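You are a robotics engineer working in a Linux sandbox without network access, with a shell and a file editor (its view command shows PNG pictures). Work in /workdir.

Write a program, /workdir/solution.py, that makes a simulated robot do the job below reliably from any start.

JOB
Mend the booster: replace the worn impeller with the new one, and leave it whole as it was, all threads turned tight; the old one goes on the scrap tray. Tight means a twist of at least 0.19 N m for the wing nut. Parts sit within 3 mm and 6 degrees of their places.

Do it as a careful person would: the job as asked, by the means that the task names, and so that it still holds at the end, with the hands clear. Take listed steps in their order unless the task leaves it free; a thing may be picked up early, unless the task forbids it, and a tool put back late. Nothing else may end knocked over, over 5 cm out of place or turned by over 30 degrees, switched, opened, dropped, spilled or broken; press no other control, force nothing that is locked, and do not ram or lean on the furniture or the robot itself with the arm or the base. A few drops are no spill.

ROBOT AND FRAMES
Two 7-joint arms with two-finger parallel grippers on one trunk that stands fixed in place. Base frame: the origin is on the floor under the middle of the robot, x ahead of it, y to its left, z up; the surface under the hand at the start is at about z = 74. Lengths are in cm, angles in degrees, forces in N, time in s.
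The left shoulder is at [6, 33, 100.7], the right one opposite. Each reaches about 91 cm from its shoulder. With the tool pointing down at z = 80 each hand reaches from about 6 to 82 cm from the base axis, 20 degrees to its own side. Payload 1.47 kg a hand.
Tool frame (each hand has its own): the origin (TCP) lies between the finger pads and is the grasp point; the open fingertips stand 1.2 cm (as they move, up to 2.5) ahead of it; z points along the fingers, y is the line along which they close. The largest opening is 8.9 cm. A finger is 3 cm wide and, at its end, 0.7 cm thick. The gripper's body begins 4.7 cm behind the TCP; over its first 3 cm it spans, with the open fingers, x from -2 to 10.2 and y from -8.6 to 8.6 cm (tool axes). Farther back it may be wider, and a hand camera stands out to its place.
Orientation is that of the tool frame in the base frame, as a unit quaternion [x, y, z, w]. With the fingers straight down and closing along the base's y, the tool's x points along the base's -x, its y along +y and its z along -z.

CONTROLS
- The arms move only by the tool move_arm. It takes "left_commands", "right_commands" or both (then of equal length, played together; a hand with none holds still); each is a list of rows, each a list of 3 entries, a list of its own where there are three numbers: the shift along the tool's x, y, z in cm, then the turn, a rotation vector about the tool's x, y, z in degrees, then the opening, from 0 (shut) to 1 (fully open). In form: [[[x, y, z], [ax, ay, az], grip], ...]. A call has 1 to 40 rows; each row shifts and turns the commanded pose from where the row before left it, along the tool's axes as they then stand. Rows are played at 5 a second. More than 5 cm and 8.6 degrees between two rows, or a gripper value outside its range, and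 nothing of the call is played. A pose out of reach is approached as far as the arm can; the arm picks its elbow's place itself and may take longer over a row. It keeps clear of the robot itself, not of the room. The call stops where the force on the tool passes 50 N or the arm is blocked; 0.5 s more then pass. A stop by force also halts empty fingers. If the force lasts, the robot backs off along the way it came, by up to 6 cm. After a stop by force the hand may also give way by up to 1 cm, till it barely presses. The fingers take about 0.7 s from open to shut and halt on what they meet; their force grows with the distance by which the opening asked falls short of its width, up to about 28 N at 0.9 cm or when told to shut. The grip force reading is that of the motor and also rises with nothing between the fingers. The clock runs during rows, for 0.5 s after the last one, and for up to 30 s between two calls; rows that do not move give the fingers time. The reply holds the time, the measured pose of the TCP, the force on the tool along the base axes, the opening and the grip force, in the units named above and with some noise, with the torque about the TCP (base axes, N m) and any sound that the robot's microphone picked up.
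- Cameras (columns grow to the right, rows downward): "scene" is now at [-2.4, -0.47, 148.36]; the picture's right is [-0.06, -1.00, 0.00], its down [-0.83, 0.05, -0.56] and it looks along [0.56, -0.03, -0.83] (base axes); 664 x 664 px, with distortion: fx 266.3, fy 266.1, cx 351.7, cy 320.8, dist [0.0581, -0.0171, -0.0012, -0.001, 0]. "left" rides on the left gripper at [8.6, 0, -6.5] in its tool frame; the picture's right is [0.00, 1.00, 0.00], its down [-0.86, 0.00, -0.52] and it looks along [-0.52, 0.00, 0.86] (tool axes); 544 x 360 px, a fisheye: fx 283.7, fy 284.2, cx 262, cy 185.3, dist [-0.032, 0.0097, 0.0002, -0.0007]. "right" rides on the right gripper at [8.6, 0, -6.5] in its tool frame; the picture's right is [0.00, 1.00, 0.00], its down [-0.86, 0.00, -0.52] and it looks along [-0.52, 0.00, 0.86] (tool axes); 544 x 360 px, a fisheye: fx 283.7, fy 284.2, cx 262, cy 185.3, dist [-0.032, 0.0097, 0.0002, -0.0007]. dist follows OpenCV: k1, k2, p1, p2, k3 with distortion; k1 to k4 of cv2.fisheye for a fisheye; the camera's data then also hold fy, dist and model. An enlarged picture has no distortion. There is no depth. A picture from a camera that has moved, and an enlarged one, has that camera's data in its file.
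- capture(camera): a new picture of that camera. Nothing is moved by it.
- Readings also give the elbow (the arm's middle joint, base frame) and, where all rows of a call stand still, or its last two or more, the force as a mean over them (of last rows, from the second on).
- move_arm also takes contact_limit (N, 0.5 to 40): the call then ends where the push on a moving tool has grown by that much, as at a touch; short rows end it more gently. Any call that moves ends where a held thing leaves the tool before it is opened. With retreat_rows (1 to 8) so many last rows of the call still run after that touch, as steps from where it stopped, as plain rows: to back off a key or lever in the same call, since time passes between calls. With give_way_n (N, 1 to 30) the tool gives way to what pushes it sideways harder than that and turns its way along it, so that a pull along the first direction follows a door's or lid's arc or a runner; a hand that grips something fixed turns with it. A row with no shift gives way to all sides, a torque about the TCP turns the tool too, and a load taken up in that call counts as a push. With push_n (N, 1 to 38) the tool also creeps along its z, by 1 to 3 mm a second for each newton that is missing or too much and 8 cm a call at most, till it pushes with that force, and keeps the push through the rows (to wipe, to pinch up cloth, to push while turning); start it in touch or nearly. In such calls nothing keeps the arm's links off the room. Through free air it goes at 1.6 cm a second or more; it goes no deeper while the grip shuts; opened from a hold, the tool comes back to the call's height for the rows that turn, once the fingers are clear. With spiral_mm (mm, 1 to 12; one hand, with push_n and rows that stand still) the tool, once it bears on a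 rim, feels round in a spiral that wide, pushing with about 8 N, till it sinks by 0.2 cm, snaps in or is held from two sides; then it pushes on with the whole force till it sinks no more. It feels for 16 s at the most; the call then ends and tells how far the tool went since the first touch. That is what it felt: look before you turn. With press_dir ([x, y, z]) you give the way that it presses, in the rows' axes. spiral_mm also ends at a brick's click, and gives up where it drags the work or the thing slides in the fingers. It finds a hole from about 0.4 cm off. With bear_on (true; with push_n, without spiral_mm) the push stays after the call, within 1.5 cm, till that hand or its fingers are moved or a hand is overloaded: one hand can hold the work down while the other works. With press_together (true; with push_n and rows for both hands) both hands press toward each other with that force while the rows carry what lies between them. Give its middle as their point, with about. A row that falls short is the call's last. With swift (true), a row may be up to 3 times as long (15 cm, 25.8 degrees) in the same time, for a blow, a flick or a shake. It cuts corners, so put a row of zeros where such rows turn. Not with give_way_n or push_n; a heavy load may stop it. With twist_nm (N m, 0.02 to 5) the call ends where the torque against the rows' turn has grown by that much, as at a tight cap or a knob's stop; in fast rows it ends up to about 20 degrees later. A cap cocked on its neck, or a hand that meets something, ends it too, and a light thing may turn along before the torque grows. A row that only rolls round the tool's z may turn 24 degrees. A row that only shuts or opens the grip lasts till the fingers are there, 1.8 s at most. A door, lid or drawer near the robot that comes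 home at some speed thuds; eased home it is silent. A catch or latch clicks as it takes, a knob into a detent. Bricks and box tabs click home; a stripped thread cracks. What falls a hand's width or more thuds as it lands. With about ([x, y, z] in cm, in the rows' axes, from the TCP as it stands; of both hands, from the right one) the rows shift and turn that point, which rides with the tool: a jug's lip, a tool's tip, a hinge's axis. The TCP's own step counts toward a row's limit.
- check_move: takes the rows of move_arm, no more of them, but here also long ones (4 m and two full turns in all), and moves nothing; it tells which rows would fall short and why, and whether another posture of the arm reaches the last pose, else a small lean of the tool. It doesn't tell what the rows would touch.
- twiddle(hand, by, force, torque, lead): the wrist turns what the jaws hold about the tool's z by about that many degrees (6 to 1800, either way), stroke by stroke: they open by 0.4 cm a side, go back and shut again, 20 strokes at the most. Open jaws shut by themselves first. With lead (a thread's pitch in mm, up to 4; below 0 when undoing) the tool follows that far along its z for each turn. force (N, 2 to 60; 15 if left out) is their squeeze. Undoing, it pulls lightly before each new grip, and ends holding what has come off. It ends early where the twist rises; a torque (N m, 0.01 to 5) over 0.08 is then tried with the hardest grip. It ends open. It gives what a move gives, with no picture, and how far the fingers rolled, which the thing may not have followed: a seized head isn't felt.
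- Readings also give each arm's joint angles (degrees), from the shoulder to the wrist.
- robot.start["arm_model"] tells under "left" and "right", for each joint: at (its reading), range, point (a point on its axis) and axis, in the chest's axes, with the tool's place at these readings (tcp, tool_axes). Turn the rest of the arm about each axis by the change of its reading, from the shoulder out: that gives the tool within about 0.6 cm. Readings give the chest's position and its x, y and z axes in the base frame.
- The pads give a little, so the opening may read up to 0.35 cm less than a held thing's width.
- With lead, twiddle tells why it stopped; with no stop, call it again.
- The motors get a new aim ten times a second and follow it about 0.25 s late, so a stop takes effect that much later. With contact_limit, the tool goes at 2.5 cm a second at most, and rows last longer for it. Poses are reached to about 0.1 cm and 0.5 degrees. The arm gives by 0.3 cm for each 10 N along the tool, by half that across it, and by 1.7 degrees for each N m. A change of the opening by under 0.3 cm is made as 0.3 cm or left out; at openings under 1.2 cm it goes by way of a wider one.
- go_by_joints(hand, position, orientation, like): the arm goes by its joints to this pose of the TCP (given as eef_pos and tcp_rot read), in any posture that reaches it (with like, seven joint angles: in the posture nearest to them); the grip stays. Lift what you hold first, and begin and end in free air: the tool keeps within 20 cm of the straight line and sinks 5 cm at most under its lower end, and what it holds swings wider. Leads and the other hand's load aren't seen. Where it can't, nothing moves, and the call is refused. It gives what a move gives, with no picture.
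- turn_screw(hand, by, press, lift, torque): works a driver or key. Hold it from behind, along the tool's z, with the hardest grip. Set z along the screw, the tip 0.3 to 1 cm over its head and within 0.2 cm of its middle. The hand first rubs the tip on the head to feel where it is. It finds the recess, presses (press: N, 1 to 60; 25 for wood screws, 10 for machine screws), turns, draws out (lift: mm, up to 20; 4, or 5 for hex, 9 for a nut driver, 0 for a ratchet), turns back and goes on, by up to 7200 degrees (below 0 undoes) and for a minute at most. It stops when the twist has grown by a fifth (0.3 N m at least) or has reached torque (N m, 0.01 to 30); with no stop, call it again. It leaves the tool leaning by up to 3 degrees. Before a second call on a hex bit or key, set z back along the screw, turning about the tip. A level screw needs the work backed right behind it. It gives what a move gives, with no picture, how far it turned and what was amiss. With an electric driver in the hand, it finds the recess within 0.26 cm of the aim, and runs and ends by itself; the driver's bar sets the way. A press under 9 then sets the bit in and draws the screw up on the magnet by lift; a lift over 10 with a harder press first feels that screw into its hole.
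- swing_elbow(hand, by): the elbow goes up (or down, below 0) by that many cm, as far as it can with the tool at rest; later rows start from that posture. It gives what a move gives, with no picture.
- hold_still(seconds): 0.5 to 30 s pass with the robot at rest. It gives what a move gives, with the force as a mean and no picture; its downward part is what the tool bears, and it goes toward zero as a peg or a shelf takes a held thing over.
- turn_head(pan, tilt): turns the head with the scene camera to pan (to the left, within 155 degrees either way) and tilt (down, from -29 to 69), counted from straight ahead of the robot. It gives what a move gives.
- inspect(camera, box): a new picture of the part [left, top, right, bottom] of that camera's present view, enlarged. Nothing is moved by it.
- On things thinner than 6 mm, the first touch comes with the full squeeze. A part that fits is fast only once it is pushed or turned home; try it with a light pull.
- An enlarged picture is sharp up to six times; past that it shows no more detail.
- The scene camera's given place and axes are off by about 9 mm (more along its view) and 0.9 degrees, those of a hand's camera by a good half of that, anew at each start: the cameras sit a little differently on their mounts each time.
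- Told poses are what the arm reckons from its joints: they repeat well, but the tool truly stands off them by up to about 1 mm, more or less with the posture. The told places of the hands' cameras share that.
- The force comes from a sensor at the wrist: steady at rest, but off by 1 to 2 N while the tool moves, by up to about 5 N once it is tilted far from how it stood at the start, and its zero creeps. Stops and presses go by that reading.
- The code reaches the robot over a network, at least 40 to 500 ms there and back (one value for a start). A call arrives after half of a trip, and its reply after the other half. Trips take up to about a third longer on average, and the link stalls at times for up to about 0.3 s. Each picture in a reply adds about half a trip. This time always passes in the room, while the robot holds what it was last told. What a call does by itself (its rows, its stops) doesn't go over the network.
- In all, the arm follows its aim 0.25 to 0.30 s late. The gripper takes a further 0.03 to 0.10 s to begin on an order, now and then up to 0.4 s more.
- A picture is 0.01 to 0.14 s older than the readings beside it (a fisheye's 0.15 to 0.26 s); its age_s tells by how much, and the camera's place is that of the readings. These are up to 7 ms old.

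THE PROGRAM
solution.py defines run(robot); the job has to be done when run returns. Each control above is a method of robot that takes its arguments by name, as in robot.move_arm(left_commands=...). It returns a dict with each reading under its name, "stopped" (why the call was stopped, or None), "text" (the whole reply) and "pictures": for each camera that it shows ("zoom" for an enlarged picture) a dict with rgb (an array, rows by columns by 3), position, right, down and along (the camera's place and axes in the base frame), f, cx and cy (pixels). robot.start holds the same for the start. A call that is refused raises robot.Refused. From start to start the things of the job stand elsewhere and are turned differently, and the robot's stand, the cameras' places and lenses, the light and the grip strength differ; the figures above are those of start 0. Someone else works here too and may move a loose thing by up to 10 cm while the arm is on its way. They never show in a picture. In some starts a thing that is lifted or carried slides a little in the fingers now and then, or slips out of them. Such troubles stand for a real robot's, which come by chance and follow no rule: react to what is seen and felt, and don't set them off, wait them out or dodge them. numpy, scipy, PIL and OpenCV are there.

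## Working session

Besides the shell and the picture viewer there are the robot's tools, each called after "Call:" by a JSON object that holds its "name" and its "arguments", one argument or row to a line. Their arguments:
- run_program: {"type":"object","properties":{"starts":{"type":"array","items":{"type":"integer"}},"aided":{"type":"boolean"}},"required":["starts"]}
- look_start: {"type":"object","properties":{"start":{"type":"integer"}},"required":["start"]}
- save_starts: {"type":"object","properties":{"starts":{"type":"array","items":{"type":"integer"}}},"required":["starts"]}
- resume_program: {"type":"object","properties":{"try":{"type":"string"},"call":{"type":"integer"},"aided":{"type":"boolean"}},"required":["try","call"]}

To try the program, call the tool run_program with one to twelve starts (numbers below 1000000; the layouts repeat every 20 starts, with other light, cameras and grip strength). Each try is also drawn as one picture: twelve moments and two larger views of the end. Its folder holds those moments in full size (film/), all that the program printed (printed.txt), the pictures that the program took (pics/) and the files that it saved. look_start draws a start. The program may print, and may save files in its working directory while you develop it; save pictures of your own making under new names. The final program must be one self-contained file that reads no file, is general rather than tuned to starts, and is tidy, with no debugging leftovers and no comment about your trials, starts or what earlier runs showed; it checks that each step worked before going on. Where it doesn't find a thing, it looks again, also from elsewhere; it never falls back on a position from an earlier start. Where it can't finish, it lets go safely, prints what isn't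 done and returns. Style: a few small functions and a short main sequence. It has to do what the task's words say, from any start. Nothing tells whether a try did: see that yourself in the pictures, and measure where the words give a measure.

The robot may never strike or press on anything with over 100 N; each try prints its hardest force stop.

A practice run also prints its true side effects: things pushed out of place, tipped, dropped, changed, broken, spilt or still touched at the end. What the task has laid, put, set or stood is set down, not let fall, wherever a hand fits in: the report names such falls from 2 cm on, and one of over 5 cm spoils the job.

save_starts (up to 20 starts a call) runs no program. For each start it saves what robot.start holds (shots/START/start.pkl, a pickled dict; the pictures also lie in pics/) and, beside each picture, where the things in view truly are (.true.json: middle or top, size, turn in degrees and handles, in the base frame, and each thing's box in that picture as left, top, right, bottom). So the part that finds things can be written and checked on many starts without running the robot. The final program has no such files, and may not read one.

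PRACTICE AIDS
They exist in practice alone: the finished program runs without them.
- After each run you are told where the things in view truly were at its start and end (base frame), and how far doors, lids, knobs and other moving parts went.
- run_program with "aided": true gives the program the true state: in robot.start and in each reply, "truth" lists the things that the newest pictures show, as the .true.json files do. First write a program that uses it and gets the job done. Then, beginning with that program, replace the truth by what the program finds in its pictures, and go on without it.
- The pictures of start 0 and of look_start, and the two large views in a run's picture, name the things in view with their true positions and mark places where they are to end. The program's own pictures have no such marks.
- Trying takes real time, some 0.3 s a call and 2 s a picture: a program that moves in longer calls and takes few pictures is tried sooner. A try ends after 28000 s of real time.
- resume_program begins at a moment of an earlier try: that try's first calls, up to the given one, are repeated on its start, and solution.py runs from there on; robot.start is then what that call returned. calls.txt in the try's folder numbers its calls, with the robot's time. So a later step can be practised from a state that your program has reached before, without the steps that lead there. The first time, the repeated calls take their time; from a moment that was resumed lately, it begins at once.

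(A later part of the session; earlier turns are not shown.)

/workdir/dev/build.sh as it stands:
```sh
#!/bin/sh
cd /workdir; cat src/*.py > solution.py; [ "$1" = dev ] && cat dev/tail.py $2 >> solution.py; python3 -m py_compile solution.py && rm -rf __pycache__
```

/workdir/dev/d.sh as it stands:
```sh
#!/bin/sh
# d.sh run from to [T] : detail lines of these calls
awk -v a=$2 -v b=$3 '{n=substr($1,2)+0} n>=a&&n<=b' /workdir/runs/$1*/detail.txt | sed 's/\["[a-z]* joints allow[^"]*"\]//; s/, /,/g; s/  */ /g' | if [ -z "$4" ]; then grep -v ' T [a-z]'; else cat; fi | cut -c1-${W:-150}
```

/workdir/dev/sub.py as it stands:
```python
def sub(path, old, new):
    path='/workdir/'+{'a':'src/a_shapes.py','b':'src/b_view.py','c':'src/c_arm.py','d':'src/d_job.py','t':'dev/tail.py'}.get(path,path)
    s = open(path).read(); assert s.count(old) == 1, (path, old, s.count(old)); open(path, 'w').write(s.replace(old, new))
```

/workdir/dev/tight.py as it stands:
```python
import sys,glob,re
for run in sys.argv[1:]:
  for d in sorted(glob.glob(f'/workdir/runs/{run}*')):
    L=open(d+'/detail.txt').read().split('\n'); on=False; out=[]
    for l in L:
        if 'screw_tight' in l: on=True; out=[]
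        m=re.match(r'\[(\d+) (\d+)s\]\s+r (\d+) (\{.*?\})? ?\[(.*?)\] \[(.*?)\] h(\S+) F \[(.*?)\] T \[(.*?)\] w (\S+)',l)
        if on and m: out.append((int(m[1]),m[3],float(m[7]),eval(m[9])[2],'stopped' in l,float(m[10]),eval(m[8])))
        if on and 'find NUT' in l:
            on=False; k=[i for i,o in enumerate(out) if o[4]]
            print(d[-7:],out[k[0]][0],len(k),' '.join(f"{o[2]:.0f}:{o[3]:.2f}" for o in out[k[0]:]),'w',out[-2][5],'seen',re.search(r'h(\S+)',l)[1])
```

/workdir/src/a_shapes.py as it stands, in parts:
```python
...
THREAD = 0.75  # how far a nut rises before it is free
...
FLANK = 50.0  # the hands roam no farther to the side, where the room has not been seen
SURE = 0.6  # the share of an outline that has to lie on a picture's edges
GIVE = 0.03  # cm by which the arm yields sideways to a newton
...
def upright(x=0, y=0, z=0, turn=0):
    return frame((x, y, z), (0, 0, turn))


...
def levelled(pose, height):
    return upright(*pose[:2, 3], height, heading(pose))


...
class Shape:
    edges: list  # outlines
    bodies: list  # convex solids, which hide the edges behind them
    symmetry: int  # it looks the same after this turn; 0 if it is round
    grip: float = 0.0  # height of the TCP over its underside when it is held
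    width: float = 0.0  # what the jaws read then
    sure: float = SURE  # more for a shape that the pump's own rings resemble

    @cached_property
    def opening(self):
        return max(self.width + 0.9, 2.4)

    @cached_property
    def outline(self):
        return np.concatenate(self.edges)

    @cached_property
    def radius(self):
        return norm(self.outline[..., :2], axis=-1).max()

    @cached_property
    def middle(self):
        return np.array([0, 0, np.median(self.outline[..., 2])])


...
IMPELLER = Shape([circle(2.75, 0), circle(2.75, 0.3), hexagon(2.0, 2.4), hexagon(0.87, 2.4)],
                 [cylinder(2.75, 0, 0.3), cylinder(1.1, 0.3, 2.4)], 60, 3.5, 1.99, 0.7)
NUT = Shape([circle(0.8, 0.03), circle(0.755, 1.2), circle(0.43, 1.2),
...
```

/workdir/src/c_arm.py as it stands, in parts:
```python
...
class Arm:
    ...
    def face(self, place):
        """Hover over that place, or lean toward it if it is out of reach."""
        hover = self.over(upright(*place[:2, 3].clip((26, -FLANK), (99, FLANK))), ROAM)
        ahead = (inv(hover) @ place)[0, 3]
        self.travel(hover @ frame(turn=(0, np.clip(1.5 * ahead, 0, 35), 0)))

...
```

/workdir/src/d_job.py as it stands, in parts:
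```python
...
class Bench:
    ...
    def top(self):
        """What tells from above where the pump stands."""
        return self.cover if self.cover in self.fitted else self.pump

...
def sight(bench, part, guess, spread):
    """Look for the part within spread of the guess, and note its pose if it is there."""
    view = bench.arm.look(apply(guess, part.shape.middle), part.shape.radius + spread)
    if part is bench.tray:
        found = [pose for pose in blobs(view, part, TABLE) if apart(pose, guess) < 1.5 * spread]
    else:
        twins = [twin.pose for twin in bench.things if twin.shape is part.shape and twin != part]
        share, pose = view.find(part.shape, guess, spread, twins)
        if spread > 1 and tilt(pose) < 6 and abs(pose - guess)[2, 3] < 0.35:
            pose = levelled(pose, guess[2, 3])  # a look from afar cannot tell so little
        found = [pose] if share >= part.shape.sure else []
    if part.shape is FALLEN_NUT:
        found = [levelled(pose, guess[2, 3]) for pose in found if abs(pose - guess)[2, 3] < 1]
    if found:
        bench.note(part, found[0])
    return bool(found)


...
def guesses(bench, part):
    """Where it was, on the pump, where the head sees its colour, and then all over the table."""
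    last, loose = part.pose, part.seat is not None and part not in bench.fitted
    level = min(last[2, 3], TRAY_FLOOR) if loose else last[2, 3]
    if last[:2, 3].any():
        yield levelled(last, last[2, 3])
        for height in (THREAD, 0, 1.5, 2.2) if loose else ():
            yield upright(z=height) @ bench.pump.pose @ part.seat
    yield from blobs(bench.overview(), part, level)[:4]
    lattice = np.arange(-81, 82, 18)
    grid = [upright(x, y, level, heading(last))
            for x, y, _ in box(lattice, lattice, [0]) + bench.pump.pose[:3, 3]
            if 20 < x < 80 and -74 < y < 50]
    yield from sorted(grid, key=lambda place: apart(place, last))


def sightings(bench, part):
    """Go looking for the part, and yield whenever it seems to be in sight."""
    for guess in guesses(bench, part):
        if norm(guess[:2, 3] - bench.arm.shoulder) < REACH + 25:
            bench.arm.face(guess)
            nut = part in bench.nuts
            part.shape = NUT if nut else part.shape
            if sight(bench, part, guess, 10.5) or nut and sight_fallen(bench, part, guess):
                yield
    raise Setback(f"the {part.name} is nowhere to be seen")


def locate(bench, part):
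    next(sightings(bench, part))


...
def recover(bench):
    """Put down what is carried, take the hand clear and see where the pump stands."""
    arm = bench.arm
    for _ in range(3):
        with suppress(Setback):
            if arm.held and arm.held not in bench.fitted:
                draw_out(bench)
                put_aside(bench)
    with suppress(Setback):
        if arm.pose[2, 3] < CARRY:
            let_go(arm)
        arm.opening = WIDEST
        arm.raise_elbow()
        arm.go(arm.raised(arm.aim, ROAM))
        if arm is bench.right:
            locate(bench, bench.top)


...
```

```bash
cd /workdir; cp -r src old/src_v5; python3 dev/tight.py 026 2>&1 | cut -c1-170 | head -30; grep -n "force" runs/026_start40/brief.txt | cut -c1-260 | head -5
```

```text
start32 370 1 34:-0.22 31:0.42 30:0.01 w 0.43 seen -149.1
start32 427 1 18:-0.08 15:0.32 11:0.41 10:0.00 w 0.43 seen -168.7
start33 324 1 14:-0.22 11:0.34 7:0.41 6:0.01 w 0.44 seen -173.2
start33 381 1 14:-0.24 12:0.39 11:0.01 w 0.44 seen -168.1
start34 322 1 10:-0.27 6:0.36 2:0.44 2:0.00 w 0.44 seen -177.4
start34 392 1 -56:-0.11 -59:0.25 -63:0.36 -67:0.42 -68:0.00 w 0.44 seen 113.5
start35 350 1 -5:-0.27 -7:0.32 -11:0.42 -12:0.00 w 0.44 seen 169.9
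start35 407 1 -34:-0.26 -36:0.32 -40:0.40 -41:0.01 w 0.44 seen 140.2
start36 342 1 -4:-0.28 -7:0.41 -8:-0.01 w 0.44 seen 173.4
start36 399 1 -0:-0.25 -3:0.35 -4:-0.02 w 0.44 seen 176.9
start37 384 1 -1:-0.27 -4:0.34 -8:0.40 -9:0.01 w 0.45 seen 172.7
start37 443 1 3:-0.19 -0:0.32 -4:0.46 -5:0.00 w 0.45 seen 176.3
start38 356 1 31:-0.30 28:0.28 24:0.34 23:-0.03 w 0.45 seen -156.2
start38 414 1 4:-0.29 0:0.21 -3:0.43 -4:-0.04 w 0.45 seen 177.1
start39 329 1 -33:-0.25 -36:0.32 -40:0.42 -41:0.01 w 0.44 seen 140.6
start39 388 1 19:-0.26 16:0.34 12:0.47 11:0.01 w 0.44 seen -167.3
start40 335 1 -9:-0.16 -12:0.29 -16:0.38 -17:0.01 w 0.43 seen 164.1
start40 393 1 -8:-0.24 -12:0.39 -12:0.00 w 0.43 seen 168.6
start41 324 1 25:-0.24 22:0.37 21:-0.01 w 0.43 seen -157.6
start41 381 1 17:-0.26 14:0.34 10:0.40 9:-0.02 w 0.43 seen -168.9
start42 326 1 22:-0.17 19:0.28 15:0.43 14:0.00 w 0.46 seen -165.1
start42 383 1 20:-0.14 17:0.36 13:0.44 12:0.01 w 0.46 seen -166.3
start43 327 1 13:-0.27 10:0.32 6:0.45 5:-0.02 w 0.44 seen -173.7
start43 383 1 12:-0.18 9:0.32 6:0.42 5:-0.01 w 0.44 seen -174.1
66:[231 466s]   r 1  [47.59, -19.99, 90.24] [-0.1, -0.2] h44.6 F [0.3, 0.5, 0.4] T [-0.07, -0.02, 0.07] w 2.0 27.6 J7 -27.2 ['stops so far: 1, the hardest at 50 N', 'stopped in row 1 (right hand): the force on the tool passed its limit at 50 N (the readings ar
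99:[258 510s]   r 29 {'contact_limit': 2.5} [47.63, -19.91, 91.23] [-0.0, 0.7] h-19.6 F [-0.4, 0.4, -0.2] T [-0.07, -0.09, 0.01] w 3.6 28.1 J7 36.4 ['stops so far: 1, the hardest at 50 N', 'stopped in row 24 (right hand): the force on the tool changed by as mu
122:[275 546s]   r 29 {'contact_limit': 2.5} [47.73, -19.94, 93.77] [-0.0, 0.1] h-15.5 F [-0.3, 0.6, -3.7] T [-0.11, -0.12, 0.02] w 3.19 27.7 J7 32.5 ['stops so far: 1, the hardest at 50 N', 'stopped in row 25 (right hand): the force on the tool changed by as 
145:[292 577s]   r 18 {'contact_limit': 2.5} [45.91, -26.3, 92.84] [-0.0, 0.2] h-5.7 F [-1.1, 0.5, -0.6] T [-0.07, -0.09, 0.02] w 1.59 27.8 J7 15.1 ['stops so far: 1, the hardest at 50 N', 'stopped in row 14 (right hand): the force on the tool changed by as mu
210:[349 693s]   r 18 {'contact_limit': 2.5} [49.39, -13.59, 92.89] [0.3, 0.0] h-5.2 F [-0.2, 0.3, -1.1] T [-0.09, -0.12, 0.02] w 1.59 28.1 J7 29.5 ['stops so far: 1, the hardest at 50 N', 'stopped in row 15 (right hand): the force on the tool changed by as mu
```

```bash
cd /workdir; W=230 dev/d.sh 026_start37 205 232 | head -60
```

```text
[205 506s] find IMPELLER pic 30 0.95 [43.93,14.37,73.23] [-0.0,0.1] h45.2 d [0.52,0.14,-0.77] [-0.0,0.1,-0.6]
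[206 514s] l 20 [44.57,10.05,88.97] [0.3,-0.2] h13.1 F [-0.5,-0.4,-1.1] T [0.05,-0.07,0.01] w 8.9 0.1 J7 44.8 
[207 514s] find IMPELLER pic 31 0.98 [43.28,13.53,73.18] [-0.2,-0.2] h44.9 d [-0.54,0.03,-0.82] [-0.2,-0.2,-0.9]
[208 523s] l 20 [39.69,13.7,89.02] [-0.1,0.1] h93.1 F [-0.4,-0.5,-1.2] T [0.06,-0.03,0.01] w 8.9 0.0 J7 118.4 
[209 523s] find IMPELLER pic 32 0.98 [44.01,12.85,73.28] [0.0,-0.3] h44.5 d [-0.51,-0.97,-0.72] [0.0,-0.3,-1.3]
[209 523s] mount [0.22,-0.34,-1.13] [-0.14,-0.28,0.37] [44.12,13.6,74.0] [0.0,0.0] h44.5
[209 523s] grasp worn impeller wall 982
[210 533s] l 21 [44.1,13.59,106.0] [0.1,0.2] h-27.1 F [-0.4,-0.3,-1.4] T [0.03,-0.04,0.0] w 8.9 0.1 J7 -1.5 
[211 533s] find IMPELLER pic 33 0.93 [44.14,13.57,74.0] [-0.0,0.0] h46.3 d [-0.0,-0.03,0.0] [-0.0,0.0,1.8]
[212 537s] l 11 [44.13,13.62,83.46] [0.2,0.0] h-14.0 F [-0.5,-0.2,-1.3] T [0.03,-0.06,0.01] w 2.88 0.0 J7 14.3 
[213 537s] find IMPELLER pic 34 0.00 [44.14,13.57,74.0] [0.0,0.0] h46.3 d [0.0,0.0,0.0] [0.0,0.0,-0.0]
[214 543s] l 19 [43.76,-16.5,106.07] [-0.0,-6.4] h-52.7 F [-0.5,-0.5,-1.3] T [0.04,-0.06,0.02] w 2.88 0.1 J7 6.2 
[215 543s] find IMPELLER pic 35 0.67 [46.37,-19.99,87.81] [7.1,6.7] h-3.1 d [0.03,-0.07,0.26] [7.0,6.8,0.6]
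[216 549s] l 3 [43.77,-16.48,106.08] [-0.0,-6.4] h-52.7 F [-0.5,-0.3,-1.0] T [0.02,-0.05,0.02] w 2.88 0.1 J7 6.2 
[217 549s] find IMPELLER pic 36 0.65 [46.39,-19.96,87.69] [8.0,5.1] h9.0 d [0.04,-0.05,0.89] [7.4,6.0,12.6]
[218 554s] l 3 [43.76,-16.48,105.97] [-0.0,-6.4] h-52.7 F [-0.5,-0.2,-1.3] T [0.01,-0.06,0.02] w 2.88 0.0 J7 6.2 
[219 554s] find IMPELLER pic 37 0.58 [46.38,-19.94,88.3] [0.0,0.0] h-1.7 d [0.03,-0.02,0.0] [0.0,0.0,2.3]
[220 559s] l 3 [43.76,-16.48,105.96] [-0.0,-6.4] h-52.7 F [-0.4,-0.4,-1.3] T [0.03,-0.05,0.03] w 2.88 0.0 J7 6.2 
[221 559s] find IMPELLER pic 38 0.70 [46.59,-20.24,88.9] [3.0,5.6] h-13.3 d [0.27,-0.31,-0.1] [3.4,5.3,-9.4]
[222 566s] l 7 [45.74,-18.89,99.15] [-3.3,5.1] h-73.6 F [-0.5,-0.8,-1.3] T [0.1,-0.05,0.01] w 2.88 0.0 J7 -17.4 ['left hand out of reach,approached as far as the arm can: row 5 (row 5: the arm is stretched; short by 2.7 cm ']
[222 566s] !! grasp the left hand did not get where it was sent
[222 566s] !! scrap the left hand did not get where it was sent
[222 566s] recover wall 1036
[223 567s] l 7 [45.67,-18.76,99.57] [-3.3,5.1] h-73.6 F [-0.2,-0.3,-1.1] T [0.06,0.01,0.01] w 3.87 0.1 J7 -17.7 ['left hand out of reach,approached as far as the arm can: row 3 (row 3: the arm is stretched; short by 1.6 cm ']
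[225 570s] l 5 [42.24,-14.4,105.97] [-3.0,5.2] h-73.6 F [-0.4,-0.2,-1.2] T [0.03,-0.02,0.01] w 8.9 0.0 J7 -15.6 
[225 570s] scrap worn impeller wall 1040
[226 574s] l 15 [57.44,20.05,105.98] [-0.0,0.1] h-14.1 F [-0.7,-0.1,-1.4] T [0.0,-0.08,0.0] w 8.9 0.1 J7 0.5 
[227 574s] grasp worn impeller wall 1044
[228 580s] l 16 [43.74,-16.55,105.98] [-0.0,-7.2] h-52.8 F [-0.5,-0.4,-1.2] T [0.03,-0.07,0.04] w 8.9 0.0 J7 5.4 
[229 580s] find IMPELLER pic 40 0.69 [46.59,-20.22,88.87] [4.3,4.1] h-8.8 d [-0.01,0.03,-0.03] [4.1,4.3,4.3]
[230 585s] l 3 [43.74,-16.51,106.02] [0.0,-6.5] h-52.7 F [-0.6,-0.3,-1.0] T [0.02,-0.07,0.02] w 8.9 0.2 J7 5.4 
[231 585s] find IMPELLER pic 41 0.68 [46.39,-20.0,87.88] [7.6,5.7] h2.7 d [0.05,-0.08,0.33] [7.3,6.2,6.4]
[232 591s] l 3 [43.74,-16.51,106.02] [0.0,-6.5] h-52.7 F [-0.6,0.0,-1.2] T [-0.01,-0.08,0.02] w 8.9 0.1 J7 5.4 
```

```bash
cd /workdir; W=150 dev/d.sh 026_start37 233 262 | grep -v " l [0-9]" | head -40; ls runs/026_start37/pics | sed -n '66,90p' | tr '\n' ' '; cat dev/mont.py | head -20
```

```text
[233 591s] find IMPELLER pic 42 0.65 [46.37,-20.0,87.83] [7.1,6.7] h2.0 d [0.03,-0.09,1.03] [6.7,7.1,5.6]
[235 596s] find IMPELLER pic 43 0.60 [46.44,-20.02,88.3] [-0.0,0.0] h-7.2 d [0.1,-0.1,-0.0] [-0.0,0.0,-3.2]
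[237 602s] find IMPELLER pic 44 0.64 [46.56,-20.0,89.0] [0.0,0.0] h-4.8 d [0.22,-0.07,-0.0] [0.0,0.0,-0.8]
[240 610s] find IMPELLER pic 46 0.96 [43.57,19.6,74.4] [-0.0,-0.0] h-14.8 d [0.35,-0.07,0.0] [-0.0,-0.0,-1.5]
[242 615s] find IMPELLER pic 47 0.91 [43.44,19.66,74.04] [-0.1,-0.1] h-14.7 d [-0.15,0.03,-0.36] [-0.1,-0.1,0.1]
[244 621s] -> 0.0
[246 627s] best IMPELLER pic 48 0.95 [57.26,20.1,78.41] [-0.1,0.1] h-14.5 d [0.04,0.08,0.01] [-0.1,0.0,0.2]
[246 627s] lower wall 1124
[253 643s] find IMPELLER pic 49 1.00 [57.27,19.96,74.4] [-0.0,0.0] h-15.5 d [0.01,-0.07,-0.0] [-0.0,0.0,-0.5]
[255 646s] put_on new impeller wall 1153
[256 651s] grasp new impeller wall 1157
[257 654s] r 10 [50.57,-39.02,105.99] [-0.1,0.1] h-7.7 F [0.5,0.2,-0.6] T [-0.05,0.09,0.01] w 8.9 0.0 J7 1.2 
[258 654s] find IMPELLER pic 51 1.00 [50.57,-39.0,74.4] [0.0,0.0] h29.7 d [0.02,0.02,-0.0] [0.0,0.0,-0.3]
[259 660s] r 18 [50.59,-39.02,83.92] [-0.0,0.2] h-90.3 F [0.6,0.2,-0.3] T [-0.04,0.1,0.0] w 2.88 0.1 J7 81.2 
[260 660s] find IMPELLER pic 52 0.87 [50.48,-39.01,74.4] [0.0,-0.0] h30.9 d [-0.08,0.04,0.0] [0.0,-0.0,1.3]
[261 665s] r 15 {'contact_limit': 6} [50.42,-39.04,77.91] [0.0,0.2] h-89.4 F [0.6,0.6,-0.5] T [-0.1,0.09,0.01] w 2.88 0.1 J7 78.3 
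[262 666s] r 1 [50.43,-39.04,77.93] [-0.0,-0.0] h-88.8 F [0.8,0.4,-0.4] T [-0.08,0.09,0.0] w 1.98 28.1 J7 77.9 
[262 666s] -> 0.0
[262 666s] line_up new impeller wall 1176
243_zoom.png 246_zoom.json 246_zoom.png 248_zoom.json 248_zoom.png 250_zoom.json 250_zoom.png 253_zoom.json 253_zoom.png 255_zoom.json 255_zoom.png 257_zoom.json 257_zoom.png 259_zoom.json 259_zoom.png 261_zoom.json 261_zoom.png 263_zoom.json 263_zoom.png 270_zoom.json 270_zoom.png 272_zoom.json 272_zoom.png 274_zoom.json 274_zoom.png import sys
from PIL import Image, ImageDraw
out, cols = sys.argv[1], int(sys.argv[2])
files = sys.argv[3:]
size=None
if files[0].isdigit(): size=int(files[0]); files=files[1:]
ims=[Image.open(f).convert('RGB') for f in files]
if size: ims=[i.resize((size,int(i.height*size/i.width)),Image.LANCZOS) for i in ims]
w=max(i.width for i in ims); h=max(i.height for i in ims)
W=Image.new('RGB',(cols*w,((len(ims)+cols-1)//cols)*h))
for k,i in enumerate(ims):
    ImageDraw.Draw(i).text((3,3),'/'.join(files[k].split('/')[-2:]),fill=(255,0,255))
    W.paste(i,((k%cols)*w,(k//cols)*h))
W.save(out)
```

```bash
cd /workdir; W=200 dev/d.sh 026_start40 212 236 | head -40
```

```text
[212 449s] r 1 [47.6,-19.97,92.12] [0.0,-0.0] h44.6 F [-1.6,0.0,1.4] T [-0.08,-0.04,0.0] w 2.0 28.0 J7 -27.3 
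[213 450s] r 1 [47.59,-19.97,91.9] [0.0,-0.0] h44.6 F [-1.2,0.1,2.2] T [-0.07,-0.02,0.01] w 2.0 27.7 J7 -27.3 
[214 451s] r 1 [47.59,-19.97,91.9] [0.0,-0.0] h44.6 F [-1.9,-0.1,4.4] T [-0.08,-0.01,0.0] w 2.0 28.2 J7 -27.3 
[215 452s] r 1 [47.58,-19.97,91.89] [-0.1,-0.2] h44.5 F [-1.5,-0.8,7.3] T [-0.07,0.03,0.0] w 2.0 28.0 J7 -27.2 
[216 452s] r 1 [47.56,-19.97,91.64] [-0.0,-0.1] h44.5 F [-1.7,-0.3,6.4] T [-0.11,-0.04,0.01] w 2.0 28.0 J7 -27.2 
[217 453s] r 1 [47.56,-19.97,91.63] [-0.1,-0.2] h44.5 F [-2.7,-1.0,9.2] T [-0.11,0.01,0.0] w 2.0 28.7 J7 -27.2 
[218 454s] r 1 [47.57,-19.97,91.61] [-0.1,-0.3] h44.7 F [-3.6,0.1,11.9] T [-0.09,0.05,0.01] w 2.0 27.5 J7 -27.4 
[219 455s] r 1 [47.55,-19.97,91.44] [-0.2,-0.5] h44.6 F [-2.4,0.0,12.4] T [-0.07,-0.01,0.0] w 2.0 28.1 J7 -27.3 
[220 456s] r 1 [47.57,-19.98,91.35] [-0.1,0.0] h44.6 F [0.6,0.5,11.4] T [-0.09,-0.01,0.01] w 2.0 27.5 J7 -27.1 
[221 457s] r 1 [47.58,-19.98,91.34] [-0.1,0.1] h44.6 F [-3.4,-0.5,15.1] T [-0.07,0.04,0.0] w 2.0 27.7 J7 -27.1 
[222 458s] r 1 [47.58,-19.97,91.31] [-0.3,-0.0] h44.6 F [-2.7,-1.0,17.2] T [-0.04,0.01,0.01] w 2.0 28.0 J7 -27.1 
[223 458s] r 1 [47.59,-19.98,91.13] [-0.3,-0.0] h44.6 F [-2.6,-1.0,17.4] T [-0.06,0.01,0.01] w 2.0 27.6 J7 -27.1 
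[224 459s] r 1 [47.58,-19.96,91.0] [-0.2,-0.2] h44.5 F [-1.4,-0.7,17.0] T [-0.1,-0.07,0.01] w 2.0 27.9 J7 -27.0 
[225 460s] r 1 [47.58,-19.97,90.76] [0.1,-0.3] h44.6 F [-0.9,0.3,16.8] T [0.0,-0.07,0.02] w 2.0 28.5 J7 -27.5 
[226 461s] r 1 [47.57,-19.96,90.59] [0.1,-0.3] h44.6 F [-1.5,-1.0,17.0] T [-0.01,-0.08,0.02] w 2.0 27.8 J7 -27.5 
[227 462s] r 1 [47.59,-20.0,90.38] [0.0,-0.3] h44.6 F [-1.1,1.0,17.4] T [-0.1,-0.09,0.06] w 2.0 28.0 J7 -27.5 
[228 463s] r 1 [47.58,-20.0,90.38] [0.0,-0.3] h44.6 F [0.8,0.8,18.2] T [0.02,-0.03,-0.02] w 2.0 28.1 J7 -27.5 
[229 464s] r 1 [47.58,-19.99,90.38] [-0.1,-0.3] h44.6 F [-1.9,-1.5,22.3] T [-0.03,-0.08,0.01] w 2.0 27.3 J7 -27.3 
[230 464s] r 1 [47.58,-19.99,90.37] [-0.1,-0.3] h44.6 F [-3.4,-0.4,25.8] T [-0.06,-0.01,-0.02] w 2.0 28.3 J7 -27.3 
[231 466s] r 1 [47.59,-19.99,90.24] [-0.1,-0.2] h44.6 F [0.3,0.5,0.4] T [-0.07,-0.02,0.07] w 2.0 27.6 J7 -27.2 ['stops so far: 1,the hardest at 50 N','stopped in row 1 (right hand): the force on the t
[232 466s] r 1 [47.59,-19.99,90.24] [-0.1,-0.2] h44.6 F [-1.8,-0.2,4.1] T [-0.15,0.05,-0.11] w 2.0 27.8 J7 -27.2 ['stops so far: 1,the hardest at 50 N']
[233 467s] r 1 [47.59,-19.99,90.24] [-0.1,-0.2] h44.6 F [-2.4,0.0,5.7] T [-0.24,0.08,-0.03] w 2.0 28.1 J7 -27.2 ['stops so far: 1,the hardest at 50 N']
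[234 468s] r 1 [47.59,-19.99,90.24] [-0.1,-0.2] h44.6 F [-4.5,-1.1,9.9] T [-0.21,0.11,-0.06] w 2.0 28.0 J7 -27.2 ['stops so far: 1,the hardest at 50 N']
[235 469s] r 1 [47.59,-19.99,90.24] [-0.1,-0.2] h44.6 F [-3.7,-1.5,12.5] T [-0.29,0.16,-0.1] w 2.0 27.6 J7 -27.3 ['stops so far: 1,the hardest at 50 N']
[236 470s] r 1 [47.59,-19.99,90.24] [-0.1,-0.2] h44.6 F [-3.5,-0.1,15.2] T [-0.17,0.0,0.0] w 2.0 28.0 J7 -27.3 ['stops so far: 1,the hardest at 50 N']
```

```bash
cd /workdir; for s in IMPELLER DIFFUSER COVER NUT PUMP STUD; do echo -n "$s: "; cat runs/02[56]_*/brief.txt runs/018_*/brief.txt | grep "find $s " | awk '{print $7}' | sort -n | awk '$1>=0.5 && $1<0.82 {printf "%s ", $1} END {print " (n=" NR ")"}' | cut -c1-600; done; grep -H "find IMPELLER" runs/02[56]_*/brief.txt runs/018_*/brief.txt | awk '$7>=0.66 && $7<0.8' | cut -c6-125 | head -30
```

```text
IMPELLER: 0.51 0.53 0.55 0.57 0.58 0.59 0.60 0.61 0.62 0.64 0.65 0.65 0.67 0.68 0.69 0.70 0.77  (n=320)
DIFFUSER:  (n=147)
COVER: 0.54 0.55 0.69 0.69 0.70 0.71 0.71 0.71 0.71 0.71 0.72 0.72 0.72 0.72 0.73 0.73 0.73 0.73 0.73 0.73 0.74 0.75 0.75 0.75 0.75 0.75 0.75 0.76 0.76 0.76 0.76 0.76 0.76 0.77 0.77 0.77 0.77 0.77 0.77 0.77 0.77 0.77 0.77 0.77 0.77 0.77 0.77 0.77 0.77 0.77 0.77 0.77 0.77 0.78 0.78 0.78 0.78 0.78 0.78 0.78 0.78 0.78 0.78 0.78 0.78 0.78 0.78 0.78 0.78 0.78 0.79 0.79 0.79 0.79 0.79 0.79 0.79 0.79 0.79 0.79 0.79 0.79 0.80 0.80 0.80 0.80 0.80 0.80 0.80 0.80 0.80 0.80 0.80 0.80 0.80 0.80 0.80 0.80 0.80 0.80 0.81 0.81 0.81 0.81 0.81 0.81 0.81 0.81 0.81 0.81 0.81 0.81 0.81 0.81 0.81 0.81 0.81 0.81 0.81 0.81 
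NUT: 0.50 0.54 0.69 0.71 0.71 0.72 0.73 0.73 0.73 0.74 0.74 0.74 0.74 0.75 0.75 0.75 0.75 0.75 0.76 0.76 0.76 0.77 0.77 0.77 0.77 0.77 0.77 0.77 0.77 0.77 0.78 0.78 0.78 0.78 0.78 0.78 0.78 0.79 0.79 0.79 0.79 0.79 0.79 0.79 0.80 0.80 0.80 0.80 0.80 0.80 0.80 0.80 0.80 0.80 0.80 0.80 0.80 0.80 0.80 0.81 0.81 0.81 0.81 0.81  (n=366)
PUMP: 0.51 0.53 0.67 0.68 0.70 0.70 0.70 0.72 0.74 0.74 0.75 0.75 0.75 0.75 0.76 0.76 0.76 0.76 0.76 0.76 0.77 0.77 0.77 0.78 0.78 0.78 0.78 0.79 0.79 0.79 0.79 0.80 0.80 0.80 0.80 0.81 0.81 0.81 0.81  (n=217)
STUD:  (n=72)
026_start37/brief.txt:[215 543s]    find IMPELLER pic 35 0.67 [46.37, -19.99, 87.81] [7.1, 6.7] h-3.1 d [0.03, -0.07, 0.
026_start37/brief.txt:[221 559s]    find IMPELLER pic 38 0.70 [46.59, -20.24, 88.9] [3.0, 5.6] h-13.3 d [0.27, -0.31, -0
026_start37/brief.txt:[229 580s]    find IMPELLER pic 40 0.69 [46.59, -20.22, 88.87] [4.3, 4.1] h-8.8 d [-0.01, 0.03, -0
026_start37/brief.txt:[231 585s]    find IMPELLER pic 41 0.68 [46.39, -20.0, 87.88] [7.6, 5.7] h2.7 d [0.05, -0.08, 0.33
018_start12/brief.txt:[178 348s]    find IMPELLER pic 25 0.77 [59.94, -24.37, 86.8] [-0.0, -0.0] h18.1 d [-0.05, -0.05, 
```

```bash
cd /workdir; grep -H "find COVER" runs/02[56]_*/brief.txt runs/018_*/brief.txt | awk '$7>=0.5 && $7<0.735' | cut -c6-95; echo; grep -H "find PUMP" runs/02[56]_*/brief.txt runs/018_*/brief.txt | awk '$7<0.745' | cut -c6-95;  echo; grep -H "find NUT" runs/02[56]_*/brief.txt runs/018_*/brief.txt | awk '$7>=0.45 && $7<0.735' | cut -c6-95
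```

```text
025_start27/brief.txt:[6 18s]    find COVER pic 2 0.73 [44.33, -22.74, 88.5] [-0.0, -0.0] 
025_start27/brief.txt:[12 36s]    find COVER pic 5 0.73 [42.83, -22.43, 88.5] [-0.0, 0.0] 
025_start28/brief.txt:[6 22s]    find COVER pic 2 0.73 [48.2, -23.97, 87.86] [0.2, -0.0] h
025_start31/brief.txt:[10 39s]    find COVER pic 4 0.69 [55.45, -21.14, 88.5] [-0.0, -0.0]
026_start36/brief.txt:[6 19s]    find COVER pic 2 0.72 [56.58, -24.99, 88.5] [-0.0, -0.0] 
026_start37/brief.txt:[6 20s]    find COVER pic 2 0.71 [46.73, -20.39, 88.5] [-0.0, -0.0] 
026_start37/brief.txt:[8 29s]    find COVER pic 3 0.69 [46.72, -19.84, 88.5] [0.0, 0.0] h-
026_start41/brief.txt:[6 21s]    find COVER pic 2 0.55 [46.36, -15.99, 88.21] [-2.1, 0.5] 
026_start41/brief.txt:[8 29s]    find COVER pic 3 0.71 [46.87, -16.41, 87.73] [0.2, -0.1] 
026_start41/brief.txt:[10 37s]    find COVER pic 4 0.73 [47.66, -16.33, 87.69] [-0.9, 1.7]
026_start41/brief.txt:[12 45s]    find COVER pic 5 0.71 [47.68, -15.26, 87.78] [0.1, -0.1]
026_start43/brief.txt:[8 27s]    find COVER pic 3 0.70 [38.53, -20.95, 88.5] [-0.0, 0.0] h
026_start43/brief.txt:[10 35s]    find COVER pic 4 0.72 [38.62, -21.57, 88.5] [0.0, 0.0] h
018_start1/brief.txt:[8 28s]    find COVER pic 3 0.73 [47.6, -16.32, 88.5] [0.0, 0.0] h20.
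018_start12/brief.txt:[8 24s]    find COVER pic 3 0.73 [59.83, -24.07, 88.5] [0.0, -0.0] h
018_start12/brief.txt:[12 35s]    find COVER pic 5 0.72 [59.95, -24.63, 88.5] [-0.0, 0.0] 
018_start13/brief.txt:[12 42s]    find COVER pic 5 0.72 [39.52, -38.15, 89.46] [-0.6, 0.6]
018_start14/brief.txt:[12 43s]    find COVER pic 5 0.71 [45.91, -23.58, 88.5] [0.0, -0.0] 
018_start4/brief.txt:[12 40s]    find COVER pic 5 0.71 [39.73, -19.72, 88.5] [-0.0, 0.0] h
018_start6/brief.txt:[12 45s]    find COVER pic 5 0.54 [45.54, -27.95, 89.03] [-1.5, 0.9] 

025_start25/brief.txt:[152 333s]    find PUMP pic 17 0.51 [49.55, -27.09, 74.0] [0.0, 0.0]
025_start25/brief.txt:[155 338s]    find PUMP pic 19 0.53 [49.57, -27.08, 74.0] [-0.0, 0.0
025_start25/brief.txt:[157 343s]    find PUMP pic 20 0.34 [76.34, -32.56, 74.0] [0.0, 0.0]
025_start25/brief.txt:[159 349s]    find PUMP pic 21 0.43 [49.7, -27.07, 74.0] [0.0, 0.0] 
025_start25/brief.txt:[161 354s]    find PUMP pic 22 0.30 [49.23, -26.84, 74.0] [-0.0, 0.0
025_start25/brief.txt:[163 359s]    find PUMP pic 23 0.48 [49.79, -27.06, 74.0] [-0.0, 0.0
025_start25/brief.txt:[165 364s]    find PUMP pic 24 0.40 [49.3, -27.36, 74.0] [-0.0, 0.0]
025_start25/brief.txt:[167 370s]    find PUMP pic 25 0.25 [81.33, -28.71, 74.0] [-0.0, 0.0
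025_start25/brief.txt:[169 375s]    find PUMP pic 26 0.36 [82.41, -11.85, 74.0] [0.0, 0.0]
025_start25/brief.txt:[171 383s]    find PUMP pic 27 0.23 [15.63, -35.02, 74.0] [-0.0, -0.
025_start25/brief.txt:[173 388s]    find PUMP pic 28 0.24 [41.88, -53.01, 74.0] [0.0, -0.0
025_start25/brief.txt:[175 392s]    find PUMP pic 29 0.31 [48.35, -52.72, 74.0] [0.0, -0.0
025_start25/brief.txt:[177 399s]    find PUMP pic 30 0.27 [15.58, -26.57, 74.0] [-0.0, -0.
025_start25/brief.txt:[179 404s]    find PUMP pic 31 0.25 [48.8, 10.48, 74.0] [0.0, -0.0] 
025_start25/brief.txt:[181 409s]    find PUMP pic 32 0.19 [55.37, 9.61, 74.0] [0.0, 0.0] h
025_start25/brief.txt:[183 416s]    find PUMP pic 33 0.17 [13.79, -54.45, 74.0] [-0.0, -0.
025_start25/brief.txt:[185 422s]    find PUMP pic 34 0.26 [74.28, -43.9, 74.0] [0.0, -0.0]
025_start25/brief.txt:[187 428s]    find PUMP pic 35 0.23 [81.86, -10.51, 74.0] [0.0, 0.0]
025_start25/brief.txt:[189 435s]    find PUMP pic 36 0.24 [22.65, 5.62, 74.0] [0.0, -0.0] 
025_start25/brief.txt:[191 442s]    find PUMP pic 37 0.31 [31.23, -73.06, 74.0] [0.0, 0.0]
025_start25/brief.txt:[193 451s]    find PUMP pic 38 0.23 [49.16, 18.0, 74.0] [0.0, 0.0] h
025_start25/brief.txt:[195 458s]    find PUMP pic 39 0.24 [49.81, -79.48, 74.0] [-0.0, 0.0
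025_start25/brief.txt:[197 466s]    find PUMP pic 40 0.22 [53.64, 15.0, 74.0] [0.0, -0.0] 
025_start25/brief.txt:[199 473s]    find PUMP pic 41 0.16 [80.33, -78.68, 74.0] [-0.0, -0.
025_start25/brief.txt:[201 480s]    find PUMP pic 42 0.08 [66.62, 23.69, 74.0] [0.0, 0.0] 
025_start25/brief.txt:[203 487s]    find PUMP pic 43 0.42 [14.42, -80.03, 74.0] [0.0, 0.0]
025_start25/brief.txt:[205 496s]    find PUMP pic 44 0.27 [23.28, 18.5, 74.0] [0.0, -0.0] 
025_start25/brief.txt:[207 501s]    find PUMP pic 45 0.13 [42.08, 25.66, 74.0] [-0.0, -0.0
025_start25/brief.txt:[209 504s]    find PUMP pic 46 0.13 [48.87, 44.33, 74.0] [0.0, 0.0] 
025_start25/brief.txt:[211 509s]    find PUMP pic 47 0.22 [12.3, 33.58, 74.0] [0.0, -0.0] 
025_start29/brief.txt:[275 550s]    find PUMP pic 46 0.70 [55.86, -25.14, 74.0] [-0.0, 0.0
026_start37/brief.txt:[265 672s]    find PUMP pic 54 0.70 [46.29, -20.0, 74.0] [-0.0, 0.0]
026_start37/brief.txt:[303 737s]    find PUMP pic 59 0.68 [46.27, -19.95, 74.0] [0.0, 0.0]
026_start43/brief.txt:[210 464s]    find PUMP pic 32 0.74 [38.87, -21.25, 74.0] [0.0, -0.0
018_start13/brief.txt:[210 417s]    find PUMP pic 32 0.70 [39.52, -38.76, 74.0] [0.0, -0.0
018_start13/brief.txt:[250 468s]    find PUMP pic 37 0.67 [39.51, -38.79, 74.0] [-0.0, -0.
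018_start17/brief.txt:[325 590s]    find PUMP pic 60 0.72 [46.24, -20.01, 74.0] [-0.0, 0.0
018_start19/brief.txt:[209 432s]    find PUMP pic 32 0.74 [44.88, -23.48, 74.0] [-0.0, -0.

025_start22/brief.txt:[327 639s]    find NUT pic 48 0.73 [33.84, -8.58, 74.0] [0.0, 0.0] h
026_start36/brief.txt:[290 565s]    find NUT pic 47 0.71 [56.71, -44.73, 74.0] [-0.0, -0.0
026_start38/brief.txt:[133 284s]    find NUT pic 15 0.71 [47.36, -16.91, 74.0] [-0.0, 0.0]
018_start0/brief.txt:[121 264s]    find NUT pic 33 0.48 [42.33, -26.11, 87.95] [-4.2, -2.7
018_start0/brief.txt:[138 299s]    find NUT pic 42 0.45 [31.55, -40.57, 74.99] [-17.1, 1.5
018_start0/brief.txt:[142 309s]    find NUT pic 44 0.54 [46.13, -24.99, 76.83] [2.9, -1.6]
018_start0/brief.txt:[204 441s]    find NUT pic 74 0.50 [46.14, -24.88, 76.0] [0.7, -5.4] 
018_start1/brief.txt:[271 612s]    find NUT pic 44 0.73 [60.73, -39.25, 74.0] [-0.0, 0.0] 
018_start13/brief.txt:[350 666s]    find NUT pic 52 0.49 [38.67, -34.42, 74.0] [0.0, 0.0] 
018_start6/brief.txt:[269 573s]    find NUT pic 44 0.69 [56.53, -10.28, 74.0] [-0.0, 0.0] 
018_start6/brief.txt:[283 604s]    find NUT pic 48 0.45 [45.74, -32.53, 74.0] [0.0, -0.0] 
018_start6/brief.txt:[285 608s]    find NUT pic 49 0.72 [46.24, -34.7, 90.05] [0.0, 0.0] h
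018_start6/brief.txt:[346 735s]    find NUT pic 53 0.73 [41.54, -7.49, 74.0] [0.0, -0.0] h
```

```bash
cd /workdir/dev && python3 - <<'EOF'
from sub import sub
sub('a', "60, 3.5, 1.99, 0.7)", "60, 3.5, 1.99, 0.74)")
sub('a', "    sure: float = SURE  # more for a shape that the pump's own rings resemble\n",
         "    sure: float = SURE  # more for a loose part that the bare pump's own rings resemble\n")
sub('d', """        found = [pose] if share >= part.shape.sure else []
""", """        found = [pose] if share >= (SURE if part in bench.fitted else part.shape.sure) else []
""")
sub('d', """        yield levelled(last, last[2, 3])
        for height in (THREAD, 0, 1.5, 2.2) if loose else ():
            yield upright(z=height) @ bench.pump.pose @ part.seat
""", """        yield from [levelled(last, last[2, 3])] * 2  # it may be moved as the hand draws near
        if loose and norm((last - bench.pump.pose)[:2, 3]) < 15:
            for height in (THREAD, 0, 1.5, 2.2):
                yield upright(z=height) @ bench.pump.pose @ part.seat
""")
sub('d', """        if arm is bench.right:
            locate(bench, bench.top)
""", """        if arm is bench.right and arm.calibrated:
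            arm.face(bench.top.pose)
            sight(bench, bench.top, bench.top.pose, STRAY)
""")
sub('d', "sight(bench, part, guess, 10.5)", "sight(bench, part, guess, STRAY)")
sub('a', "SURE = 0.6 ", "STRAY = 10.5  # how far round its supposed place one look searches for a thing\nSURE = 0.6 ")
EOF
cd /workdir; W=150 dev/d.sh 026_start38 355 361; sed -n '356,361p' runs/026_start38/calls.txt | cut -c1-150; cat dev/x1.py | head -20
```

```text
[355 686s] r 1 [59.41,-39.29,93.26] [-0.1,0.1] h82.5 F [0.1,-0.8,0.4] T [0.1,0.02,-0.04] w 0.39 26.0 J7 -87.8 
[356 688s] r 8 {'twist_nm': 0.12} [59.44,-39.34,93.24] [-0.2,0.1] h30.7 F [-1.1,-0.3,1.3] T [0.08,0.08,-0.3] w 0.39 26.2 J7 -37.1 ['stopped in row 4 (
[357 689s] r 1 [59.45,-39.34,93.24] [-0.4,-0.0] h27.8 F [-0.7,-1.4,0.5] T [0.21,-0.13,0.28] w 0.45 26.0 J7 -34.3 
[358 689s] r 1 [59.45,-39.34,93.24] [-0.4,-0.0] h23.8 F [-0.9,-1.7,1.0] T [0.2,-0.04,0.34] w 0.45 25.9 J7 -30.3 
[359 692s] r 7 [59.48,-39.36,99.24] [-0.3,0.1] h23.1 F [0.1,-0.9,0.3] T [0.14,0.01,-0.03] w 1.48 0.1 J7 -29.7 
[360 692s] find NUT pic 54 0.91 [59.31,-39.37,89.3] [-0.0,-0.0] h-156.2 d [0.09,-0.04,0.0] [-0.0,-0.0,-0.3]
[360 692s] put_on left wing nut wall 1356
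[360 692s] grasp left wing nut wall 1356
[361 695s] r 13 [41.23,-18.8,106.08] [-0.1,0.1] h22.4 F [0.1,-0.8,0.5] T [0.12,0.01,-0.03] w 8.88 0.1 J7 -4.7 
356 687.8 s move_arm
357 688.6 s move_arm
358 689.4 s move_arm
359 691.6 s move_arm
360 691.6 s inspect
361 695.3 s move_arm
def _main(robot):
    b = _bench(robot)
    for step in (take_off, put_on, take_off):
        for _ in range(2):
            try: step(b, b.nuts[0]); break
            except Setback: recover(b)
        else: return
```

```bash
cd /workdir
cat > solution.py <<'EOF'
def run(robot):
    def mv(rows):
        return robot.move_arm(right_commands=rows)
    robot.hold_still(seconds=25)
    r = mv([[[0, 0, 1], [0, 0, 0], 0.3]] * 6 + [[[0, 0, 0], [0, 0, 0], 0.3]] * 2)
    print('down', r['right_eef_pos'], r['right_ft_torque'])
    r = mv([[[0, 0, 0], [0, 0, 0], 0]])
    print('shut', r['right_gripper_width'], r['right_ft_torque'], r['right_joint angles'][6])
    out = []
    for k in range(18):
        r = mv([[[0, 0, 0], [0, 0, -1.5], 0]])
        out.append((r['right_joint angles'][6], r['right_ft_torque'][2]))
    print(out)
EOF
```

```text
(no output)
```

Call:
{"name": "resume_program", "arguments": {
  "try": "026_start38",
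  "call": 359
}}

```text
start 38: the program ran to its end; ended at 735 s after 21 calls; force stops 0; side effects: bp nut1 is still touched; picture: runs/027_start38/film.png
truly, at the start (base frame, cm): booster pump middle [56.5, -33.4, 82.2], turned -62.0 degrees; new impeller middle [48.2, -54.8, 75.6], turned -91.0 degrees; casing cover middle [56.3, -33.5, 90.8], turned -62.0 degrees; wing nut middle [53.2, -27.7, 90.3], turned -62.0 degrees; wing nut middle [59.4, -39.3, 90.3], turned -62.0 degrees; scrap tray middle [49.5, 16.0, 75.1], turned 152.0 degrees; spares tray middle [48.2, -54.8, 74.7], turned -91.0 degrees
truly, at the end (base frame, cm): booster pump middle [56.5, -33.4, 82.2], turned -62.0 degrees; new impeller middle [56.3, -33.5, 88.0], turned -62.0 degrees; casing cover middle [56.2, -33.6, 90.8], turned -62.0 degrees; wing nut middle [41.3, -18.7, 75.0], turned 120.0 degrees; wing nut middle [59.4, -39.3, 90.3], turned -40.0 degrees; worn impeller middle [49.5, 16.1, 75.6], turned -45.0 degrees; scrap tray middle [49.5, 16.0, 75.1], turned 152.0 degrees; spares tray middle [48.2, -54.8, 74.7], turned -91.0 degrees; pump leaflet middle [82.0, -24.8, 87.3], turned -93.0 degrees
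down [59.5, -39.36, 93.25] [0.16, 0.02, -0.02]
shut 0.45 [0.1, 0.14, 0.22] -30.0
[(-30.7, -0.23), (-31.8, -0.42), (-33.5, -0.36), (-34.8, -0.34), (-36.6, -0.3), (-37.9, -0.31), (-39.3, -0.29), (-41.0, -0.25), (-42.4, -0.22), (-43.9, -0.16), (-45.5, -0.1), (-47.2, -0.14), (-48.9, -0.12), (-50.1, -0.09), (-51.6, -0.06), (-53.3, -0.05), (-54.9, -0.05), (-55.9, -0.05)]
```

```bash
cd /workdir; dev/build.sh dev; awk 'length>100 {print FILENAME":"FNR}' src/*.py; tail -3 solution.py | cut -c1-80
```

```text
    pickle.dump(_fits, open('fits.pkl', 'wb'))
    open('brief.txt', 'w').write('\n'.join(_G['log']) + '\n')
    print('\n'.join(l[:150] for l in _G['log'] if '!!' in l)[-600:])
```

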